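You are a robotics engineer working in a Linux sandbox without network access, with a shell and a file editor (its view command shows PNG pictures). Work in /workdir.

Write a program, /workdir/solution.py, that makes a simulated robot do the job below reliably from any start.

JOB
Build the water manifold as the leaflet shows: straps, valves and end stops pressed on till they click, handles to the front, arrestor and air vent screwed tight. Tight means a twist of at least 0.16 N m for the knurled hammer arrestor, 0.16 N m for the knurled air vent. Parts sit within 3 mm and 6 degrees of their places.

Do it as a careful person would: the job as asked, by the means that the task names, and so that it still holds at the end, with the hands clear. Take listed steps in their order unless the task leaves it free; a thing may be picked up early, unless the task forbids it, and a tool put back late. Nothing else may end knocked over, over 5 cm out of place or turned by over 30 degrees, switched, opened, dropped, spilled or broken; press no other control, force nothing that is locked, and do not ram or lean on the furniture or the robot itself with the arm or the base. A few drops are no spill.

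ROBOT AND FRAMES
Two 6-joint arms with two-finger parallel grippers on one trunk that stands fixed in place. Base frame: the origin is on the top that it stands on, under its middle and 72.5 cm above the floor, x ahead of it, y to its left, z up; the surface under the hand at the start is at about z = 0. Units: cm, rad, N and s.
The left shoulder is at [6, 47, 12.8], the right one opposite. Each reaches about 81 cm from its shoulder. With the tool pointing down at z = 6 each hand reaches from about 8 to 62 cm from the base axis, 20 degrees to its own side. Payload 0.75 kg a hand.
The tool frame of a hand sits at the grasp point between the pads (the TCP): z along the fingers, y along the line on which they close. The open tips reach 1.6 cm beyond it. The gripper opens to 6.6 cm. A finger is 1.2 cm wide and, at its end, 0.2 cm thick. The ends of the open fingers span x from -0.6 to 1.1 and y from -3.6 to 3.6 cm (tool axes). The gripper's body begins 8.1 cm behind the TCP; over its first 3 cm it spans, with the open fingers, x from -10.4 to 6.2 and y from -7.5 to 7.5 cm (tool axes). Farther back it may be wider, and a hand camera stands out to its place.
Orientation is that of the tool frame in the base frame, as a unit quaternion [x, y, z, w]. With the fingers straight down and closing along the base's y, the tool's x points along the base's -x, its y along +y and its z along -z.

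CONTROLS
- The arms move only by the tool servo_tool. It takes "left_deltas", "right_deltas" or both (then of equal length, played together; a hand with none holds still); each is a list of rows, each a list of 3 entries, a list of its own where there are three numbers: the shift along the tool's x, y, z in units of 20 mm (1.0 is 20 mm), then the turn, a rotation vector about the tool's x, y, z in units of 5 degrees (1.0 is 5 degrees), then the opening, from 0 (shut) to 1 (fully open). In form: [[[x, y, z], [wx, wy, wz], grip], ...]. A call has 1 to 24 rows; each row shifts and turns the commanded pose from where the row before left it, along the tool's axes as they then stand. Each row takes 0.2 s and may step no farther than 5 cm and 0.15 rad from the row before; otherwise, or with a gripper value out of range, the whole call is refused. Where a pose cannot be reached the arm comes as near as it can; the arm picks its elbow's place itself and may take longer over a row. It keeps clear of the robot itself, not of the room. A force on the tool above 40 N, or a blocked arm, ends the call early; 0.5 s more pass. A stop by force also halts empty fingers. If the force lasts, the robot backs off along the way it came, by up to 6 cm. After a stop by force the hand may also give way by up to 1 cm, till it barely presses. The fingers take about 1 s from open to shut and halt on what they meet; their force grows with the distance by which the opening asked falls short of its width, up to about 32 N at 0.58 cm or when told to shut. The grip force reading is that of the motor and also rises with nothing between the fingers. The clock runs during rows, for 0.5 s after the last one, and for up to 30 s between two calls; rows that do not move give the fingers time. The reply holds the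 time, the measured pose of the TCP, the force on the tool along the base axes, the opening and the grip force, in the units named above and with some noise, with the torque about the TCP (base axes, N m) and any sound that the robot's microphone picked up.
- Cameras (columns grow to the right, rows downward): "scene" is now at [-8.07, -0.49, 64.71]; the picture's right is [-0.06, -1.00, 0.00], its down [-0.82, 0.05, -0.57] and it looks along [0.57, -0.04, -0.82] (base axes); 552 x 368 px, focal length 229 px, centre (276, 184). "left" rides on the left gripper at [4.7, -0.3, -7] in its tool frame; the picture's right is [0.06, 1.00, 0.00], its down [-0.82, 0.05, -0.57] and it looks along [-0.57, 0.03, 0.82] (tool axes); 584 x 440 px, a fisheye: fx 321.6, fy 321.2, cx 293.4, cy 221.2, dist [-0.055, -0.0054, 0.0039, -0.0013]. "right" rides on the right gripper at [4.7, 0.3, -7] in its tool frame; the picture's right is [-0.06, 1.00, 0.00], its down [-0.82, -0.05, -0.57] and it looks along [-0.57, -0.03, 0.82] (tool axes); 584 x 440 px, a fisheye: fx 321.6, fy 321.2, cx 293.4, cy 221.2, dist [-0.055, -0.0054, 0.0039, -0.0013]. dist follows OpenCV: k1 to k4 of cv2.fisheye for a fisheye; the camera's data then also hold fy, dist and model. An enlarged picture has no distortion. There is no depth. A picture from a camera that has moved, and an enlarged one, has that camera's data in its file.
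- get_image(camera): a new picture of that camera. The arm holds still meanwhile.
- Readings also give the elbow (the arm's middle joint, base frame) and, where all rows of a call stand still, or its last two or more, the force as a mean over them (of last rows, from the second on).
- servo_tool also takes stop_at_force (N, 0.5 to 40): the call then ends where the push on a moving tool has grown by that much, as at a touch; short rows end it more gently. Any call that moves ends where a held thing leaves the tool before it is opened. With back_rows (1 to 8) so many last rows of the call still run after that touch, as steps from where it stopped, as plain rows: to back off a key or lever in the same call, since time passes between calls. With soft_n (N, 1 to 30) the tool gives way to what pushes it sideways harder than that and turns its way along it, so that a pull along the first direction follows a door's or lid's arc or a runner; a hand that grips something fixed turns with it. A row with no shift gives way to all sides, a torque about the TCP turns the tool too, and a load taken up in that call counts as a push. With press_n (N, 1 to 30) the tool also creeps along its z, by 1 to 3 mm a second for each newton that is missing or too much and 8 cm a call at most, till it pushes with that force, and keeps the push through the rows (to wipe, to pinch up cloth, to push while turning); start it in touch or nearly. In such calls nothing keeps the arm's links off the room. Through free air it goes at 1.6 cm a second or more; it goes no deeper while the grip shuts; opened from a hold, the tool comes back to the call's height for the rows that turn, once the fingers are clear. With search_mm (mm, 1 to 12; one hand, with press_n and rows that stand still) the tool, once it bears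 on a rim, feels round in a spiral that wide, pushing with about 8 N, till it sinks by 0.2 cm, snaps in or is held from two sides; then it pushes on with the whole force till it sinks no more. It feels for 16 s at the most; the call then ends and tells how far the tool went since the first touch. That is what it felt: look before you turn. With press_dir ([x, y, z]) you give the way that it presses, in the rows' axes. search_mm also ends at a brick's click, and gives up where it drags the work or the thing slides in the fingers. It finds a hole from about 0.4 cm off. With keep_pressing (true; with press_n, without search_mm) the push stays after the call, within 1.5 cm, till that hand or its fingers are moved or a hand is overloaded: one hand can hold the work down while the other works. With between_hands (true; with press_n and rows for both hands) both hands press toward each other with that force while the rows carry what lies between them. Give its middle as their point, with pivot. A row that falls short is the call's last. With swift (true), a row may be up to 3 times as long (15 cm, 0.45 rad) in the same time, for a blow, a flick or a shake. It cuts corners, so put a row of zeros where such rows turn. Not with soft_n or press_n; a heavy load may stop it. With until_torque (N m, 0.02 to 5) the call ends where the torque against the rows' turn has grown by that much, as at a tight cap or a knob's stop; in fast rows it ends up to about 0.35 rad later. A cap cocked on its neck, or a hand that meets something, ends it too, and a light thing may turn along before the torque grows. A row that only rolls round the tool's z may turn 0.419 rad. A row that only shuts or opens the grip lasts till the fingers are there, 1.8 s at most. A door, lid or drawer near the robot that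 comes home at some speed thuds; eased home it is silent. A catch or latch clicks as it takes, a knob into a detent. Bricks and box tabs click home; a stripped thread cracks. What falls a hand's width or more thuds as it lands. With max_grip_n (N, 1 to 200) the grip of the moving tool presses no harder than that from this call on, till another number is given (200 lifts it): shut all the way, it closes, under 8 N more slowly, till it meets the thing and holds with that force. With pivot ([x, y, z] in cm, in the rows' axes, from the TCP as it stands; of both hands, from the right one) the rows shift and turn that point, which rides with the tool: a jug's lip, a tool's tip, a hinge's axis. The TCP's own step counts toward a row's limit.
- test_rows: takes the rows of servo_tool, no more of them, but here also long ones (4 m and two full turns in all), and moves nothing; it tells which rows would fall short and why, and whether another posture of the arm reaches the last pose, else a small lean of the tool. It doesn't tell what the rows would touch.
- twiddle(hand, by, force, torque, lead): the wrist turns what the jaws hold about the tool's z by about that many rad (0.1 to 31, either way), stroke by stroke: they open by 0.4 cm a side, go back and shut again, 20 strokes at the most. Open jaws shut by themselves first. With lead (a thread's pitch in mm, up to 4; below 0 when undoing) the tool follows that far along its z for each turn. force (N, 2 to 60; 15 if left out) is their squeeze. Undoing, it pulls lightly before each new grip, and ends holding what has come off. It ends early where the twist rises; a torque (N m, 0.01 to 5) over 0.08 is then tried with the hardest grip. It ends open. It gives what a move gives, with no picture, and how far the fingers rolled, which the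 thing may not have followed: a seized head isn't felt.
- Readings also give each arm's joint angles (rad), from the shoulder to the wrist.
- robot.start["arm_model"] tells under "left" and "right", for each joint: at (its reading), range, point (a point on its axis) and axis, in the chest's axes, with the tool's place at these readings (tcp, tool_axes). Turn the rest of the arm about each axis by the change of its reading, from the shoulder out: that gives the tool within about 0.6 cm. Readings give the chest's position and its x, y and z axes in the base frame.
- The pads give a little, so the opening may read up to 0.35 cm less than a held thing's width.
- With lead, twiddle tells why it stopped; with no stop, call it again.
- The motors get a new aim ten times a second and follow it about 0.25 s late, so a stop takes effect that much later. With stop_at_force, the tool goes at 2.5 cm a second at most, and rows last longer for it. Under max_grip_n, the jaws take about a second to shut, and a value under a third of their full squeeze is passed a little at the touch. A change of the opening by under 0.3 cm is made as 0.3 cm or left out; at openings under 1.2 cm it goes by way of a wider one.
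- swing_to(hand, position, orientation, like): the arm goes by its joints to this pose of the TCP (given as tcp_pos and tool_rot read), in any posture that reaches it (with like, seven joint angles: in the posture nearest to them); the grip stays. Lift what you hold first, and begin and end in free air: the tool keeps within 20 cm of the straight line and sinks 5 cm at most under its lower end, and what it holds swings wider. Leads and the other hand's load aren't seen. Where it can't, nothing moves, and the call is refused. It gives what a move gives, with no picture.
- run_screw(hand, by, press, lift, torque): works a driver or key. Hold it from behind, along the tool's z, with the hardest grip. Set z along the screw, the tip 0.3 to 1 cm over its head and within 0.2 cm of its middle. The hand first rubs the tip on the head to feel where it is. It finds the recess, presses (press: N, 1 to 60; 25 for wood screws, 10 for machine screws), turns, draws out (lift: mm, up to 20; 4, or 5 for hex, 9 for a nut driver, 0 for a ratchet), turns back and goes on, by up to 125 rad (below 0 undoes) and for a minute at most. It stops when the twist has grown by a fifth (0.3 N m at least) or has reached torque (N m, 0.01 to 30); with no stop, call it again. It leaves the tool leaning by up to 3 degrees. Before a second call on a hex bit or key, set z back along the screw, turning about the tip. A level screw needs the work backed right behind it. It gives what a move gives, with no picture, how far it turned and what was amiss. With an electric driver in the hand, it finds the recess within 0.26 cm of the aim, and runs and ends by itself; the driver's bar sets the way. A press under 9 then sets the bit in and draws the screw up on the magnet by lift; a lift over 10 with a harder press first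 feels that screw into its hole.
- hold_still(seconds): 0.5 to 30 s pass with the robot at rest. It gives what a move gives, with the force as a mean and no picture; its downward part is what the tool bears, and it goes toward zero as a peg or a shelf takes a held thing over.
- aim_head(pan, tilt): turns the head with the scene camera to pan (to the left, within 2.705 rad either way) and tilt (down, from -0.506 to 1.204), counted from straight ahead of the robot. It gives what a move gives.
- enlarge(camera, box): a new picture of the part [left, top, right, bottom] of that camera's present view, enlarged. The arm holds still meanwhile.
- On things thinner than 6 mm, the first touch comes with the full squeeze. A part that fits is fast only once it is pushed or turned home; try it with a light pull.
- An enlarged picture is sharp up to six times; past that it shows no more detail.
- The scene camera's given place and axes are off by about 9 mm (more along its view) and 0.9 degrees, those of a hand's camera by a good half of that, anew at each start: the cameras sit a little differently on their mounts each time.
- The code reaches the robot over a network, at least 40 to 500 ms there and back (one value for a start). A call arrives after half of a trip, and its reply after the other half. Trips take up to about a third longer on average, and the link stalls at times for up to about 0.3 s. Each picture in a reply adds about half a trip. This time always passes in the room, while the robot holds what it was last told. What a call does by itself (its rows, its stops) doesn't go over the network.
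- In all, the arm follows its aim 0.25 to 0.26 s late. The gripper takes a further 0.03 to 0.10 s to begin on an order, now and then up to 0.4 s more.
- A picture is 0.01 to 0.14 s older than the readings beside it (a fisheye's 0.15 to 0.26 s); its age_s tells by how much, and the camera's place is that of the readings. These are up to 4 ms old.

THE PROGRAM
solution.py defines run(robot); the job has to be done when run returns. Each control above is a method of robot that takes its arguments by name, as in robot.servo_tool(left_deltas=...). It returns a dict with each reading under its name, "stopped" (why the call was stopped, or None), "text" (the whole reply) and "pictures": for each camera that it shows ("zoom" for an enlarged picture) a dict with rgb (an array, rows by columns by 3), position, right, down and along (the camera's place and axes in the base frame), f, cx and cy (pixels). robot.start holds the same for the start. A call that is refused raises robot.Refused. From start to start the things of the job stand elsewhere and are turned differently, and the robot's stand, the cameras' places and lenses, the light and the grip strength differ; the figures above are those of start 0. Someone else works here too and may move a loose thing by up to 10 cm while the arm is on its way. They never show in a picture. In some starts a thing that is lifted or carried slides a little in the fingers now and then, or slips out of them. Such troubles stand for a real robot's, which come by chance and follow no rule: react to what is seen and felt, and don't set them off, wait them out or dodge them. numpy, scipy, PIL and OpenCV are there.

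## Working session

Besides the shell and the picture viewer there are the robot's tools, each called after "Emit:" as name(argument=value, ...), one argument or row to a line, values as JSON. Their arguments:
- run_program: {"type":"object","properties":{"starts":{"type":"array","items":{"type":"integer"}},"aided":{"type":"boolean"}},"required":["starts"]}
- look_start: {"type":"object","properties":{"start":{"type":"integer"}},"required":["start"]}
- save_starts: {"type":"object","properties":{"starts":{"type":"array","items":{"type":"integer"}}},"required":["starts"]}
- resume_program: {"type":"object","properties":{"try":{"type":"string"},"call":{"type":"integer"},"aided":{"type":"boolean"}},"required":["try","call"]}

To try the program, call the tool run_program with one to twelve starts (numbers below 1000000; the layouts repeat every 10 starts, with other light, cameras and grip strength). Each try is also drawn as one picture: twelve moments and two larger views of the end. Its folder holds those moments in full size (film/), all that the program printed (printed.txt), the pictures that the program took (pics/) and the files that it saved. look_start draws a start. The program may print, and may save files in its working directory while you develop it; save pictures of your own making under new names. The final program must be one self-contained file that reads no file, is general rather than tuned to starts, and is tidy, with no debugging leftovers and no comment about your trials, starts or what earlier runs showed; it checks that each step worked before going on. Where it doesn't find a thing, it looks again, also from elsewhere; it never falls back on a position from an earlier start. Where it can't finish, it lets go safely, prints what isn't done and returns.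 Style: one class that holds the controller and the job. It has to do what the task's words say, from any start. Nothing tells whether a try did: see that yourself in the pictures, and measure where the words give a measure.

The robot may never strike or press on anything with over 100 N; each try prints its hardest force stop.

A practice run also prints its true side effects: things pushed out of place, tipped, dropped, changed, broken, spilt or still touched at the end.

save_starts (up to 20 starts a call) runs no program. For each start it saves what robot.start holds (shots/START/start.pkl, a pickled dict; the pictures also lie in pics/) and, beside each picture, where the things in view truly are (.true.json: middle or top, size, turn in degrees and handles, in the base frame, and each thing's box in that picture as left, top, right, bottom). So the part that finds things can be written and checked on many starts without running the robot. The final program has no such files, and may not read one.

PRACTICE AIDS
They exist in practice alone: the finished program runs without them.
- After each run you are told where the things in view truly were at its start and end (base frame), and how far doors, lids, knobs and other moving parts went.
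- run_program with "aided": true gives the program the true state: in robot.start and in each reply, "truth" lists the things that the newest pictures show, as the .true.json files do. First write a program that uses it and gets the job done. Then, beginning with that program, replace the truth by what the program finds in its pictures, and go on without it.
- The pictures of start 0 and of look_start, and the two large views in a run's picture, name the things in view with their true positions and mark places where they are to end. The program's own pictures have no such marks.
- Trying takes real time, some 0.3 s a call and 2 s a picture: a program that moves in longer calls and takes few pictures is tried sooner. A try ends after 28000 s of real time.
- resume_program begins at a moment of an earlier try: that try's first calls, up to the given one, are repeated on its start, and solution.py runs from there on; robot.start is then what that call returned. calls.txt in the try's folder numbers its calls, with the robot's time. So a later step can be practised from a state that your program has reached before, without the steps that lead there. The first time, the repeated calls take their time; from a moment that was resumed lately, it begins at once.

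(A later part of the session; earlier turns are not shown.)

```bash
cd /workdir && ls -la . src tools && cat src/10_geom.py
```

```text
.:
total 52
drwxr-xr-x  8 agent agent  4096 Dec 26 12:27 .
drwxr-xr-x 22 root  root   4096 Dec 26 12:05 ..
drwxr-xr-x  2 agent agent  4096 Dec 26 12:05 pics
drwxr-xr-x 17 agent agent  4096 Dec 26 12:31 runs
drwxr-xr-x 12 agent agent  4096 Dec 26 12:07 shots
-rw-r--r--  1 agent agent 15014 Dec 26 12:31 solution.py
drwxr-xr-x  2 agent agent  4096 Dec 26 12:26 src
drwxr-xr-x  3 agent agent  4096 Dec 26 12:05 start0
drwxr-xr-x  2 agent agent  4096 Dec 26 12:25 tools

src:
total 32
drwxr-xr-x 2 agent agent 4096 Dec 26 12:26 .
drwxr-xr-x 8 agent agent 4096 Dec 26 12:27 ..
-rw-r--r-- 1 agent agent 9984 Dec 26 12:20 10_geom.py
-rw-r--r-- 1 agent agent 6329 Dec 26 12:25 30_fit.py
-rw-r--r-- 1 agent agent 3368 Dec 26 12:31 40_arm.py

tools:
total 28
drwxr-xr-x 2 agent agent 4096 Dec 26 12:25 .
drwxr-xr-x 8 agent agent 4096 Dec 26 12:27 ..
-rw-r--r-- 1 agent agent 3407 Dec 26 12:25 ba.py
-rw-r--r-- 1 agent agent 2717 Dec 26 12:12 base.py
-rw-r--r-- 1 agent agent  826 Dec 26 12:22 dv.py
-rw-r--r-- 1 agent agent  625 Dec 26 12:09 mont.py
-rw-r--r-- 1 agent agent 3073 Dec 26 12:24 pm.py
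"""Builds the water manifold shown on the leaflet with two arms.

All lengths are in cm. Every part has a small solid model made of blocks and
cones. The models are matched to the edges in the camera pictures, which tells
where the parts are and where the hands truly are relative to them.
"""
import itertools
import math
from types import SimpleNamespace as Record

import cv2
import numpy as np
from scipy.spatial.transform import Rotation

# ---------------------------------------------------------------- rigid motion

X, Y, Z = np.eye(3)
DEG = math.pi / 180


def unit(v):
    return v / np.maximum(np.linalg.norm(v, axis=-1, keepdims=True), 1e-12)


def exp_rot(w):
    return cv2.Rodrigues(np.asarray(w, float))[0]


def log_rot(rot):
    return Rotation.from_matrix(rot).as_rotvec()


def pose(position=(0, 0, 0), rot=None):
    out = np.eye(4)
    out[:3, 3] = position
    if rot is not None:
        out[:3, :3] = rot
    return out


def turned(axis, angle):
    return pose(rot=exp_rot(axis * angle))


def inv(a):
    return pose(-a[:3, :3].T @ a[:3, 3], a[:3, :3].T)


def apply(a, points):
    return np.asarray(points) @ a[:3, :3].T + a[:3, 3]


def nudged(a, twist):
    """Shifts a pose and turns it about its own origin, both along the outer axes."""
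    return pose(a[:3, 3] + twist[:3], exp_rot(twist[3:]) @ a[:3, :3])


def offset(a, b):
    """The twist that nudges pose b to pose a."""
    return np.r_[a[:3, 3] - b[:3, 3], log_rot(a[:3, :3] @ b[:3, :3].T)]


def lifted(a, height):
    return pose(Z * height) @ a


def aligning(a, b):
    """The shortest rotation that takes direction a to direction b."""
    axis = np.cross(a, b)
    return exp_rot(unit(axis) * math.atan2(np.linalg.norm(axis), a @ b))


def heading(v):
    return math.atan2(v[1], v[0])


def wrap(angle):
    return (angle + math.pi) % (2 * math.pi) - math.pi


# ---------------------------------------------------------------- solid models

TABLE, WOOD, STEEL, BLUE, RED, BRASS, COPPER, BLACK, WHITE, BORE, PAPER = range(11)
CORNERS = np.array(list(itertools.product((0, 1), repeat=3)))
BLOCK_EDGES = np.array([(a, a + bit) for bit in (1, 2, 4) for a in range(8) if not a & bit])
BLOCK_FACES = np.array([(0, 1, 3, 2), (4, 6, 7, 5), (0, 4, 5, 1), (2, 3, 7, 6), (0, 2, 6, 4), (1, 5, 7, 3)])


def block(material, xs, ys, zs, top=None):
    """A box, or with top = (xs, ys) a box that tapers from zs[0] to zs[1]."""
    spans = [(sorted(xs), sorted(ys)), tuple(map(sorted, top or (xs, ys)))]
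    return [('block', material, [(spans[k][0][i], spans[k][1][j], zs[k]) for i, j, k in CORNERS])]


def lathe(material, profile, at=(0, 0, 0), axis=Z):
    """A solid of revolution through the (height, radius) pairs of the profile."""
    return [('cone', material, [*(np.array(at) + axis * z0), *axis, z1 - z0, r0, r1])
            for (z0, r0), (z1, r1) in zip(profile, profile[1:])]


def solid(*groups):
    pieces = [piece for group in groups for piece in group]
    blocks = [p for p in pieces if p[0] == 'block']
    cones = [p for p in pieces if p[0] == 'cone']
    return Record(blocks=np.array([p[2] for p in blocks], float).reshape(-1, 8, 3),
                  cones=np.array([p[2] for p in cones], float).reshape(-1, 9),
                  materials=np.array([p[1] for p in blocks + cones]))


def compose(items):
    """Puts (solid, pose) pairs into one world that rays can be cast into."""
    blocks = np.concatenate([apply(at, s.blocks) for s, at in items])
    cones = np.concatenate([np.c_[apply(at, s.cones[:, :3]), s.cones[:, 3:6] @ at[:3, :3].T, s.cones[:, 6:]]
                            for s, at in items])
    owner = [[k] * len(s.blocks) for k, (s, _) in enumerate(items)]
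    owner += [[k] * len(s.cones) for k, (s, _) in enumerate(items)]
    material = [s.materials[:len(s.blocks)] for s, _ in items] + [s.materials[len(s.blocks):] for s, _ in items]
    faces = blocks[:, BLOCK_FACES]
    middle = blocks.mean(1)
    normal = unit(np.cross(faces[:, :, 2] - faces[:, :, 0], faces[:, :, 3] - faces[:, :, 1]))
    normal *= np.sign(((faces.mean(2) - middle[:, None]) * normal).sum(2))[..., None]
    return Record(blocks=blocks, cones=cones, normal=normal, level=(normal * faces.mean(2)).sum(2),
                  owner=np.array(sum(owner, []) + [-1]), material=np.concatenate(material + [[TABLE]]),
                  middle=np.r_[middle, cones[:, :3] + cones[:, 3:6] * cones[:, 6:7] / 2],
                  radius=np.r_[np.linalg.norm(blocks - middle[:, None], axis=2).max(1),
                               np.hypot(cones[:, 6] / 2, cones[:, 7:].max(1))])


def cast(world, origin, rays):
    """For unit rays: the piece that each meets first (-1: none), how far, and the normal there."""
    towards = world.middle - origin
    least = np.sqrt(np.maximum((towards ** 2).sum(1) - world.radius ** 2, 0))
    least[least == 0] = -np.inf
    piece, ray = np.nonzero(towards @ rays.T >= least[:, None])
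    count = len(world.blocks)
    split = np.searchsorted(piece, count)
    with np.errstate(divide='ignore', invalid='ignore'):
        b, d = piece[:split], rays[ray[:split]]
        slope = np.einsum('kfc,kc->kf', world.normal[b], d)
        t = (world.level - world.normal @ origin)[b] / slope
        entering = np.where(slope < 0, t, -np.inf)
        t_block = entering.max(1)
        t_block[t_block > np.where(slope >= 0, t, np.inf).min(1)] = np.inf
        n_block = world.normal[b, entering.argmax(1)]

        cone, d = world.cones[piece[split:] - count], rays[ray[split:]]
        start, axis, length, r0 = origin - cone[:, :3], cone[:, 3:6], cone[:, 6], cone[:, 7]
        taper = (cone[:, 8] - r0) / length
        sz, dz = (start * axis).sum(1), (d * axis).sum(1)
        sr, dr = start - axis * sz[:, None], d - axis * dz[:, None]
        qa = (dr * dr).sum(1) - (taper * dz) ** 2
        qb = (sr * dr).sum(1) - (r0 + taper * sz) * taper * dz
        qc = (sr * sr).sum(1) - (r0 + taper * sz) ** 2
        t_side = (-qb - np.sqrt(qb * qb - qa * qc)) / qa
        on_side = (sz + t_side * dz >= 0) & (sz + t_side * dz <= length)
        t_cap = (np.where(dz > 0, 0, length) - sz) / dz
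        on_cap = (qa * t_cap + 2 * qb) * t_cap + qc <= 0
        t_cone = np.where(on_cap, t_cap, np.where(on_side, t_side, np.inf))
        n_cone = np.where(on_cap[:, None], -axis * np.sign(dz)[:, None],
                          unit(unit(sr + dr * t_side[:, None]) - axis * taper[:, None]))
    t = np.r_[t_block, t_cone]
    order = np.flatnonzero((t > 0) & np.isfinite(t))
    order = order[np.argsort(-t[order])]
    met, far, normal = np.full(len(rays), -1), np.full(len(rays), 1e3), np.tile(Z, (len(rays), 1))
    met[ray[order]], far[ray[order]], normal[ray[order]] = piece[order], t[order], np.r_[n_block, n_cone][order]
    return met, far, normal


def spread(counts):
    """For each of several lines, its index and evenly spaced fractions along it."""
    counts = np.maximum(counts, 1).astype(int)
    index = np.repeat(np.arange(len(counts)), counts)
    return index, (np.arange(len(index)) - np.repeat(np.cumsum(counts) - counts, counts) + 0.5) / counts[index]


def outline(world, origin, spacing, chosen):
    """Points, tangents and pieces along the edges and contours of the chosen pieces, `spacing` rad apart."""
    count = len(world.blocks)
    step = spacing * np.maximum(np.linalg.norm(world.middle - origin, axis=1), 5)
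    b, c = np.flatnonzero(chosen[:count]), np.flatnonzero(chosen[count:])
    cone = world.cones[c]
    axis, length, radii = cone[:, 3:6], cone[:, 6], cone[:, 7:]
    ends = np.stack([cone[:, :3], cone[:, :3] + axis * length[:, None]], 1)
    view = origin - cone[:, :3]
    height = (view * axis).sum(1)
    across = view - axis * height[:, None]
    u = unit(across + 1e-9)
    v = np.cross(axis, u)
    cosine = (radii[:, 0] + (radii[:, 1] - radii[:, 0]) / length * height) / (np.linalg.norm(across, axis=1) + 1e-9)
    seen = np.abs(cosine) < 1
    lines, pieces = [world.blocks[b][:, BLOCK_EDGES].reshape(-1, 2, 3)], [np.repeat(b, 12)]
    for side in (1, -1):
        radial = u * cosine[:, None] + v * side * np.sqrt(np.maximum(1 - cosine ** 2, 0))[:, None]
        lines.append((ends + radii[:, :, None] * radial[:, None])[seen])
        pieces.append(c[seen] + count)
    lines, pieces = np.concatenate(lines), np.concatenate(pieces)
    along = lines[:, 1] - lines[:, 0]
    k, t = spread(np.round(np.linalg.norm(along, axis=1) / step[pieces]))
    rim, turn = spread(np.round(2 * math.pi * radii / step[c + count, None]).ravel())
    cos, sin = np.cos(2 * math.pi * turn)[:, None], np.sin(2 * math.pi * turn)[:, None]
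    ring = ends.reshape(-1, 3)[rim] + radii.ravel()[rim, None] * (u[rim // 2] * cos + v[rim // 2] * sin)
    return (np.r_[lines[k, 0] + along[k] * t[:, None], ring],
            np.r_[unit(along[k]), v[rim // 2] * cos - u[rim // 2] * sin],
            np.r_[pieces[k], c[rim // 2] + count])


# ---------------------------------------------------------------- cameras

def camera_pose(picture):
    axes = np.c_[picture['right'], picture['down'], picture['along']]
    return pose(picture['position'], Rotation.from_matrix(axes).as_matrix())


def project(view, points):
    local = apply(inv(view.pose), points)
    return local[..., :2] / np.maximum(local[..., 2:], 1e-3) * view.f + view.centre


def rays_through(view, pixels):
    flat = (np.asarray(pixels, float) - view.centre) / view.f
    return unit(np.concatenate([flat, np.ones_like(flat[..., :1])], -1)) @ view.pose[:3, :3].T


def on_level(view, pixels, height):
    rays = rays_through(view, pixels)
    return view.pose[:3, 3] + rays * (height - view.pose[2, 3]) / rays[..., 2:]


def in_frame(view, pixels, margin=0):
    size = view.rgb.shape[1::-1]
    return ((pixels >= margin) & (pixels <= np.array(size) - 1 - margin)).all(-1)


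def sample(image, pixels):
    pixels = np.asarray(pixels, np.float32)
    return cv2.remap(image, pixels[..., 0], pixels[..., 1], cv2.INTER_LINEAR, borderMode=cv2.BORDER_REPLICATE)
```

```bash
cd /workdir && cat src/30_fit.py src/40_arm.py && cat tools/dv.py tools/base.py tools/pm.py
```

```text
# ---------------------------------------------------------------- matching models to pictures

# Per material: middle and spread of log(red/green) and log(blue/green), range of log(brightness).
LOOKS = np.array([
    (-0.07, -0.10, 0.07, 0.08, 3.7, 5.6),
    (0.19, -0.36, 0.09, 0.16, 3.7, 5.6),
    (0.02, -0.03, 0.10, 0.16, 3.6, 5.7),
    (-0.75, 0.55, 0.40, 0.25, 3.0, 5.3),
    (1.10, -0.15, 0.35, 0.22, 3.0, 5.3),
    (0.24, -1.25, 0.13, 0.55, 3.3, 5.7),
    (0.62, -0.85, 0.20, 0.40, 3.3, 5.7),
    (0.00, 0.00, 0.15, 0.15, 2.0, 4.2),
    (0.05, -0.10, 0.08, 0.12, 4.2, 5.7),
    (0.40, -0.40, 0.50, 0.60, 2.0, 4.3),
    (0.00, 0.00, 0.60, 0.60, 2.0, 5.7)], np.float32)


def tones(rgb):
    logs = np.log(rgb + 12)
    return np.stack([logs[..., 0] - logs[..., 1], logs[..., 2] - logs[..., 1], np.log(rgb.mean(-1) + 12)], -1)


def likeness(tone, material):
    """How well colours suit materials, from 0 to 1."""
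    look = LOOKS[material]
    dim = np.maximum(np.maximum(look[..., 4] - tone[..., 2], tone[..., 2] - look[..., 5]), 0) / 0.15
    away = (((tone[..., :2] - look[..., :2]) / look[..., 2:4]) ** 2).sum(-1) + dim ** 2
    return 1 / (1 + (away / 4) ** 2)


def make_view(picture, at, balance=(1, 1, 1)):
    rgb = cv2.GaussianBlur(picture['rgb'].astype(np.float32), (0, 0), 0.7) * np.float32(balance)
    return Record(pose=at, f=picture['f'], centre=np.array([picture['cx'], picture['cy']]) - 0.5,
                  rgb=rgb, tone=tones(rgb))


def visible_edges(view, world, wanted, spacing=6, clear=3.5):
    """The model edges of the wanted bodies that should show in the view, with the material on either side."""
    origin = view.pose[:3, 3]
    centre = apply(inv(view.pose), world.middle)
    near = np.linalg.norm(centre[:, :2], axis=1) - world.radius * 2.5 < centre[:, 2] * 1000 / view.f
    point, tangent, piece = outline(world, origin, spacing / view.f, np.isin(world.owner[:-1], wanted) & near)
    pixel = project(view, point)
    keep = in_frame(view, pixel, 6) & ((point - origin) @ view.pose[:3, 2] > 2)
    point, tangent, piece, pixel = point[keep], tangent[keep], piece[keep], pixel[keep]
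    distance = np.linalg.norm(point - origin, axis=1)
    keep = cast(world, origin, unit(point - origin))[1] > distance - 0.03
    point, tangent, piece, pixel, distance = point[keep], tangent[keep], piece[keep], pixel[keep], distance[keep]
    along = unit(project(view, point + tangent * 0.01) - pixel)
    across = along[:, ::-1] * (1, -1)
    probes = pixel[:, None] + across[:, None] * np.array([-clear, -0.4, 0.4, clear])[:, None]
    met, far, normal = cast(world, origin, rays_through(view, probes.reshape(-1, 2)))
    met, far, normal = met.reshape(-1, 4), far.reshape(-1, 4), normal.reshape(-1, 4, 3)
    material = world.material[met]
    step = np.abs(far[:, 1] - far[:, 2]) > 0.5
    crease = (normal[:, 1] * normal[:, 2]).sum(1) < 0.5
    differ = material[:, 1] != material[:, 2]
    keep = (differ | step | crease) & (met[:, 1:3] == piece[:, None]).any(1)
    keep &= (material[:, 0] == material[:, 1]) & (material[:, 3] == material[:, 2])
    keep &= (material >= 0).all(1)
    keep &= differ | ((normal[:, :2].prod(1).sum(1) > 0.8) & (normal[:, 2:].prod(1).sum(1) > 0.8))
    return Record(point=point[keep], across=across[keep], sides=material[keep, 1:3], piece=piece[keep],
                  owner=world.owner[piece[keep]], weight=np.where(differ, 1.0, 0.35)[keep])


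def edge_candidates(view, edges, reach, count=4):
    """The likeliest places of each model edge in the picture, as offsets across it, and their merits."""
    pad = 4
    steps = np.arange(-reach - pad, reach + pad + 1)
    line = project(view, edges.point)[:, None] + edges.across[:, None] * steps[:, None]
    along = (edges.across[:, ::-1] * (1, -1))[:, None]
    rgb = sum(sample(view.rgb, line + along * k) for k in (-1.5, 0, 1.5)) / 3
    tone = tones(rgb)
    slope = np.linalg.norm(rgb[:, 2:] - rgb[:, :-2], axis=2)
    before, at, after = (slope[:, pad - 1 + k:slope.shape[1] - pad + 1 + k] for k in (-1, 0, 1))
    first, second = tone[:, 1:-2 * pad + 1], tone[:, 2 * pad - 1:-1]
    contrast = at / (rgb[:, pad:-pad].mean(2) + 30)
    merit = contrast ** 2 / (contrast ** 2 + 0.08 ** 2) * (at > before) * (at >= after)
    merit *= (0.04 + likeness(first, edges.sides[:, :1])) * (0.04 + likeness(second, edges.sides[:, 1:]))
    merit *= in_frame(view, line[:, pad:-pad], 3) * (0.5 + 0.5 * np.minimum(contrast / 0.4, 1))
    place = steps[pad:-pad] + np.clip(0.5 * (after - before) / np.maximum(2 * at - before - after, 1e-3), -0.5, 0.5)
    best = np.argsort(-merit, axis=1)[:, :count]
    return np.take_along_axis(place, best, 1), np.take_along_axis(merit, best, 1)


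def edge_gradient(view, edges):
    """How many pixels each edge point moves across its edge per cm of shift."""
    local = apply(inv(view.pose), edges.point)
    flat = local[:, :2] / local[:, 2:]
    return np.c_[edges.across, -(edges.across * flat).sum(1)] * view.f / local[:, 2:] @ view.pose[:3, :3].T


def best_shift(view, edges, reach):
    """The shift in pixels that puts the most model edges between the right colours."""
    keep = np.flatnonzero(edges.sides[:, 0] != edges.sides[:, 1])
    keep = keep[::len(keep) // 400 + 1]
    if len(keep) < 8:
        return np.zeros(2)
    pixel, across, sides = project(view, edges.point[keep]), edges.across[keep], edges.sides[keep]
    steps = np.arange(-reach, reach + 1, 3)
    shifts = np.stack(np.meshgrid(steps, steps), -1).reshape(-1, 2)
    score = np.zeros(len(shifts))
    for material in np.unique(sides):
        like = likeness(view.tone, material)
        for side, sign in ((0, 1), (1, -1)):
            mine = sides[:, side] == material
            if mine.any():
                at, out = pixel[mine, None] + shifts, across[mine, None] * 3.5 * sign
                score += (sample(like, at - out) - sample(like, at + out)).sum(0)
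    return shifts[np.argmax(score * (1 - 0.15 * (shifts ** 2).sum(1) / reach ** 2))]


def soft_match(place, merit, predicted, blur):
    """Weighs each edge's candidates by merit and nearness: the pull on the edge and its weight."""
    gap = place - predicted[:, None]
    share = merit * np.exp(-0.5 * (gap / blur) ** 2)
    total = share.sum(1)
    return (share * gap).sum(1) / (total + 1e-12), total / (total + 0.15)


# ---------------------------------------------------------------- arm kinematics

JOINTS = [0, 1, 3, 4, 5, 6]


def make_chain(model, chest):
    """Link lengths, and the signs that turn readings into angles about z, y, y, z, y, z of the upright arm."""
    at, points = np.array(model['at'])[JOINTS], np.array(model['point'])[JOINTS] + chest
    axes = unit(np.array(model['axis'])[JOINTS])
    rot, upright, links = np.eye(3), [], []
    for j, end in enumerate([*points[1:], np.array(model['tcp']) + chest]):
        upright.append(rot.T @ axes[j])
        rot = exp_rot(axes[j] * at[j]) @ rot
        links.append(rot.T @ (end - points[j]))
    sign = np.sign((np.array(upright) * [Z, Y, Y, Z, Y, Z]).sum(1))
    return Record(sign=sign, shoulder=points[1], upper=links[1] * (1, 0, 1), fore=links[2][2] + links[3][2],
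                  hand=links[4][2] + links[5][2],
                  limits=np.sort(np.array(model['range'])[JOINTS] * sign[:, None], axis=1))


def spins(axis, angles):
    i, j = (0, 1) if axis == 'z' else (2, 0)
    out = np.zeros(np.shape(angles) + (3, 3))
    out[..., 3 - i - j, 3 - i - j] = 1
    out[..., i, i] = out[..., j, j] = np.cos(angles)
    out[..., j, i] = np.sin(angles)
    out[..., i, j] = -out[..., j, i]
    return out


def forward(chain, q):
    """For joint angles (or an array of them): the tool's pose, the joints' places and their axes."""
    frames = list(itertools.accumulate((spins(a, q[..., j]) for j, a in enumerate('zyyzyz')), np.matmul))
    elbow = chain.shoulder + frames[1] @ chain.upper
    wrist = elbow + frames[2][..., 2] * chain.fore
    tool = np.zeros(q.shape[:-1] + (4, 4))
    tool[..., :3, :3], tool[..., :3, 3], tool[..., 3, 3] = frames[5], wrist + frames[5][..., 2] * chain.hand, 1
    shoulder = np.broadcast_to(chain.shoulder, elbow.shape)
    return (tool, np.stack([shoulder, shoulder, elbow, wrist, wrist, wrist], -2),
            np.stack([f[..., 2 if a == 'z' else 1] for f, a in zip(frames, 'zyyzyz')], -2))


def jacobian(chain, q, point=None):
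    """The twist of a point that rides on the tool (the TCP if none is given) per radian of each joint."""
    tool, places, axes = forward(chain, q)
    return np.c_[np.cross(axes, (tool[:3, 3] if point is None else point) - places), axes].T


def inverse(chain, tool, near=None):
    """Joint angles for a tool pose, elbow up, with the wrist as in `near`; None if it is out of reach."""
    reach = tool[:3, 3] - tool[:3, 2] * chain.hand - chain.shoulder
    upper, span = np.linalg.norm(chain.upper), np.linalg.norm(reach)
    bend = (span ** 2 - upper ** 2 - chain.fore ** 2) / (2 * upper * chain.fore)
    if abs(bend) > 1:
        return None
    bend, crank = math.acos(bend), math.atan2(chain.upper[0], chain.upper[2])
    lean = math.acos(reach[2] / span) - math.atan2(chain.fore * math.sin(bend), upper + chain.fore * math.cos(bend))
    waist = heading(reach)
    rest = (spins('z', waist) @ spins('y', lean + bend)).T @ tool[:3, :3]
    q = np.array([waist, lean - crank, bend + crank, math.atan2(rest[1, 2], rest[0, 2]),
                  math.acos(np.clip(rest[2, 2], -1, 1)), math.atan2(rest[2, 1], -rest[2, 0])])
    if near is None:
        return q
    other = np.r_[q[:3], q[3] + math.pi, -q[4], q[5] + math.pi]
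    return min((near + wrap(option - near) for option in (q, other)), key=lambda o: np.abs(o - near).sum())
import sys,json,glob,pickle,os,time
def load_src(ns,upto=99):
    for f in sorted(glob.glob('/workdir/src/*.py')):
        if int(os.path.basename(f)[:2])<=upto: exec(compile(open(f).read(),f,'exec'),ns)
import numpy as np, cv2
np.set_printoptions(precision=2,suppress=True,linewidth=220)
def loadpic(path):
    p=json.load(open(path[:-4]+'.json')); p['rgb']=cv2.imread(path)[:,:,::-1].copy(); return p
def mont(ims,cols,out='/tmp/a.png',sc=1):
    ims=[cv2.resize(i,None,fx=sc,fy=sc,interpolation=cv2.INTER_CUBIC if sc>1 else cv2.INTER_AREA) for i in ims]
    h=max(i.shape[0] for i in ims); w=max(i.shape[1] for i in ims); rows=(len(ims)+cols-1)//cols
    M=np.zeros((rows*h,cols*w,3),np.uint8)
    for k,i in enumerate(ims): M[k//cols*h:k//cols*h+i.shape[0],k%cols*w:k%cols*w+i.shape[1]]=i
    cv2.imwrite(out,M[:,:,::-1])
import numpy as np, cv2, pickle, math
from scipy.spatial.transform import Rotation as Rot
np.set_printoptions(precision=2,suppress=True,linewidth=200)
DOWN=np.diag([-1.,1,-1])
def rz(d): return Rot.from_euler('z',d,degrees=True).as_matrix()
def rx(d): return Rot.from_euler('x',d,degrees=True).as_matrix()
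def ry(d): return Rot.from_euler('y',d,degrees=True).as_matrix()
def rv(R): return Rot.from_matrix(R).as_rotvec()
def ex(w): return Rot.from_rotvec(w).as_matrix()
class Dev:
    def __init__(s,robot):
        s.robot=robot; s.r=robot.start; s.log=[]
        s.cmd={h:(np.array(s.r[h+'_tcp_pos']),DOWN.copy()) for h in('left','right')}
        s.grip={'left':1,'right':1}; s.n=0
    def pose(s,h): return np.array(s.r[h+'_tcp_pos']),Rot.from_quat(s.r[h+'_tool_rot']).as_matrix()
    def note(s,tag,h):
        p,R=s.pose(h); c,C=s.cmd[h]
        print(s.n,tag,h[0],'t',s.r['t'],'p',p,'err',p-c,'rot',np.degrees(rv(R@C.T)),'F',s.r[h+'_wrist_force'],'T',s.r[h+'_ft_torque'],'w',s.r[h+'_width'],s.r[h+'_gripper_force'],s.r['stopped'] or '',s.extra())
    def extra(s):
        keep=[l for l in s.r['text'].split('\n') if not l.startswith(('t:','left_','right_','left joints','right joints','chest','head pan'))]
        return ' | '.join(keep)
    def call(s,name,**k):
        r=getattr(s.robot,name)(**k); s.n+=1
        if 't' in r and 'left_tcp_pos' in r: s.r=r
        return r
    def swing(s,h,p,R):
        s.call('swing_to',hand=h,position=[float(x) for x in p],orientation=Rot.from_matrix(R).as_quat().tolist()); s.cmd[h]=(np.array(p,float),R); s.note('swing',h)
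    def go(s,h,p=None,R=None,grip=None,step=2.0,tail=0,tag='go',**k):
        c,C=s.cmd[h]; p=c if p is None else np.array(p,float); R=C if R is None else R
        if grip is not None: s.grip[h]=grip
        w=rv(C.T@R); n=max(1,int(math.ceil(max(np.linalg.norm(p-c)/step,np.linalg.norm(w)/0.12))))
        rows=[]; A=C
        for i in range(n):
            rows.append([(A.T@(p-c)/n/2).tolist(),(np.degrees(w)/n/5).tolist(),s.grip[h]]); A=A@ex(w/n)
        rows+=[[[0,0,0],[0,0,0],s.grip[h]]]*tail
        for i in range(0,len(rows),24): s.call('servo_tool',**{h+'_deltas':rows[i:i+24]},**k)
        s.cmd[h]=(p,R)
        if tag: s.note(tag,h)
    def rel(s,h,d,**k): s.go(h,s.cmd[h][0]+np.array(d,float),**k)
    def pic(s,c,box=None):
        r=s.call('get_image',camera=c) if box is None else s.call('enlarge',camera=c,box=box)
        p=r['pictures'][c if box is None else 'zoom']
        s.log.append(dict(n=s.n,cam=c,box=box,pic=p,r={k:v for k,v in s.r.items() if k not in('pictures','text')},cmd=dict(s.cmd)))
        return p
    def save(s): pickle.dump(dict(log=s.log,model=s.robot.start.get('arm_model')),open('log.pkl','wb'))
# parametric models for measuring
P0=dict(bl=18,bw=8.7,bh=1.6,lx=4.5,ly0=6.4,ly1=8.2, kx0=13.4,kx1=16.8,ky=6.6,kb=2.6,kt=3.8,pe=16.1,py=4.0,pw=1.4,pwt=1.45,ped=1.2,pedx=15.0,pedh=5.2,post=0.5,posth=6.6,
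 barl=16,barw=1.3,barh=2.6,pitch=5.4,sr=0.8,sh=4.8,tr=0.8,th=4.0,sc=0.1,
 stl=6.5,stw=1.2,sth=1.2,hole=0.55,
 vr=1.35,vh=6.2,vc=0.3,vcr=1.25,vb=0.85,hx=0.6,hy0=1.9,hy1=2.6,hz0=1.4,hz1=4.8,stem=0.45,stz=3.1,vb0=0.15,
 er=1.35,eh=3.0,ech=0.3,ecr=0.25,
 anr=1.55,anh=1.8,ar=1.3,ah=10.7,ad=1.2,
 wnr=1.5,wnh=1.8,wr=1.7,wh=6.2,wtr=1.2,wth=6.9,wcr=0.45,wch=7.9,wlo=0.3,
 pr=0.8,pi=0.55,pl=9.0,rx=5.0,ry=7.5,rh=3.0)
def models(p):
    p=Record(**p); M={}
    g=[block(WOOD,(-p.bl,p.bl),(-p.bw,p.bw),(0,p.bh)),block(BLUE,(-p.lx,p.lx),(p.ly0,p.ly1),(p.bh-.05,p.bh+.01)),block(RED,(-p.lx,p.lx),(-p.ly0,-p.ly1),(p.bh-.05,p.bh+.01))]
    for s in (1,-1):
        xs=(s*p.kx0,s*p.kx1)
        g+=[block(STEEL,xs,(-p.ky,p.ky),(p.bh,p.kb)),block(STEEL,(s*p.pe,s*p.kx1),(-p.ky,p.ky),(p.kb,p.kt)),
            block(STEEL,xs,(-p.py+p.pw,p.py-p.pw),(p.kb,p.kt),(xs,(-p.py+p.pwt,p.py-p.pwt))),
            block(STEEL,(s*p.pedx-p.ped,s*p.pedx+p.ped),(-p.ped,p.ped),(p.kt,p.pedh)),block(STEEL,(s*p.pedx-p.post,s*p.pedx+p.post),(-p.post,p.post),(p.pedh,p.posth))]
        for t in (1,-1): g+=[block(STEEL,xs,(t*(p.py+p.pw),t*p.ky),(p.kb,p.kt),(xs,(t*(p.py+p.pwt),t*p.ky)))]
    M['board']=solid(*g)
    for n,m in (('blue',BLUE),('red',RED)):
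        M[n+' bar']=solid(block(m,(-p.barl,p.barl),(-p.barw,p.barw),(0,p.barh)),*[lathe(COPPER,[(p.barh,p.sr),(p.sh-p.sc,p.sr),(p.sh,p.sr-p.sc)],(k*p.pitch,0,0)) for k in (-2,-1,0,1)],lathe(BRASS,[(p.barh,p.tr),(p.th-p.sc,p.tr),(p.th,p.tr-p.sc)],(2*p.pitch,0,0)))
        M[n+' valve']=solid(lathe(WHITE,[(0,p.vcr),(p.vb0,p.vcr)]),lathe(BRASS,[(p.vb0,p.vr),(p.vh-p.vc,p.vr)]),lathe(WHITE,[(p.vh-p.vc,p.vcr),(p.vh,p.vcr)]),lathe(BORE,[(-0.005,p.vb),(p.vh+.005,p.vb)]),lathe(BRASS,[(1.2,p.stem),(p.hy0,p.stem)],(0,0,p.stz),-Y),block(m,(-p.hx,p.hx),(-p.hy0,-p.hy1),(p.hz0,p.hz1)))
        M[n+' pipe']=solid(lathe(m,[(0,p.pr),(p.pl,p.pr)]),lathe(BORE,[(-0.005,p.pi),(p.pl+.005,p.pi)]))
    M['strap']=solid(block(BLACK,(-p.stw,p.stw),(-p.stl,p.stl),(0,p.sth)))
    M['stop']=solid(lathe(BRASS,[(0,p.er),(p.eh-p.ech,p.er),(p.eh,p.er-p.ecr)]))
    M['arrestor']=solid(lathe(BRASS,[(0,p.anr),(p.anh,p.anr)]),lathe(COPPER,[(p.anh,p.ar)]+[(p.ah-p.ad+p.ad*math.sin(a),p.ar*math.cos(a)) for a in np.radians([0,25,50,78])]))
    M['vent']=solid(lathe(BRASS,[(0,p.wnr),(p.wnh,p.wnr)]),lathe(STEEL,[(p.wnh,p.wnr),(p.wnh+p.wlo,p.wr),(p.wh,p.wr),(p.wth,p.wtr)]),lathe(RED,[(p.wth,p.wcr),(p.wch,p.wcr)]))
    M['rack']=solid(block(WOOD,(-p.rx,p.rx),(-p.ry,p.ry),(0,p.rh)))
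    return M
def flat(x,y,yaw,z=0): return pose((x,y,z),exp_rot(Z*yaw*DEG))
def overlay(view,items,wanted=None,spacing=3,col=(255,0,255)):
    w=compose(items); e=visible_edges(view,w,list(range(len(items))) if wanted is None else wanted,spacing,1.0)
    im=np.clip(view.rgb*1.25,0,255).astype(np.uint8)
    q=np.round(project(view,e.point)).astype(int); im[q[:,1],q[:,0]]=col
    return im
```

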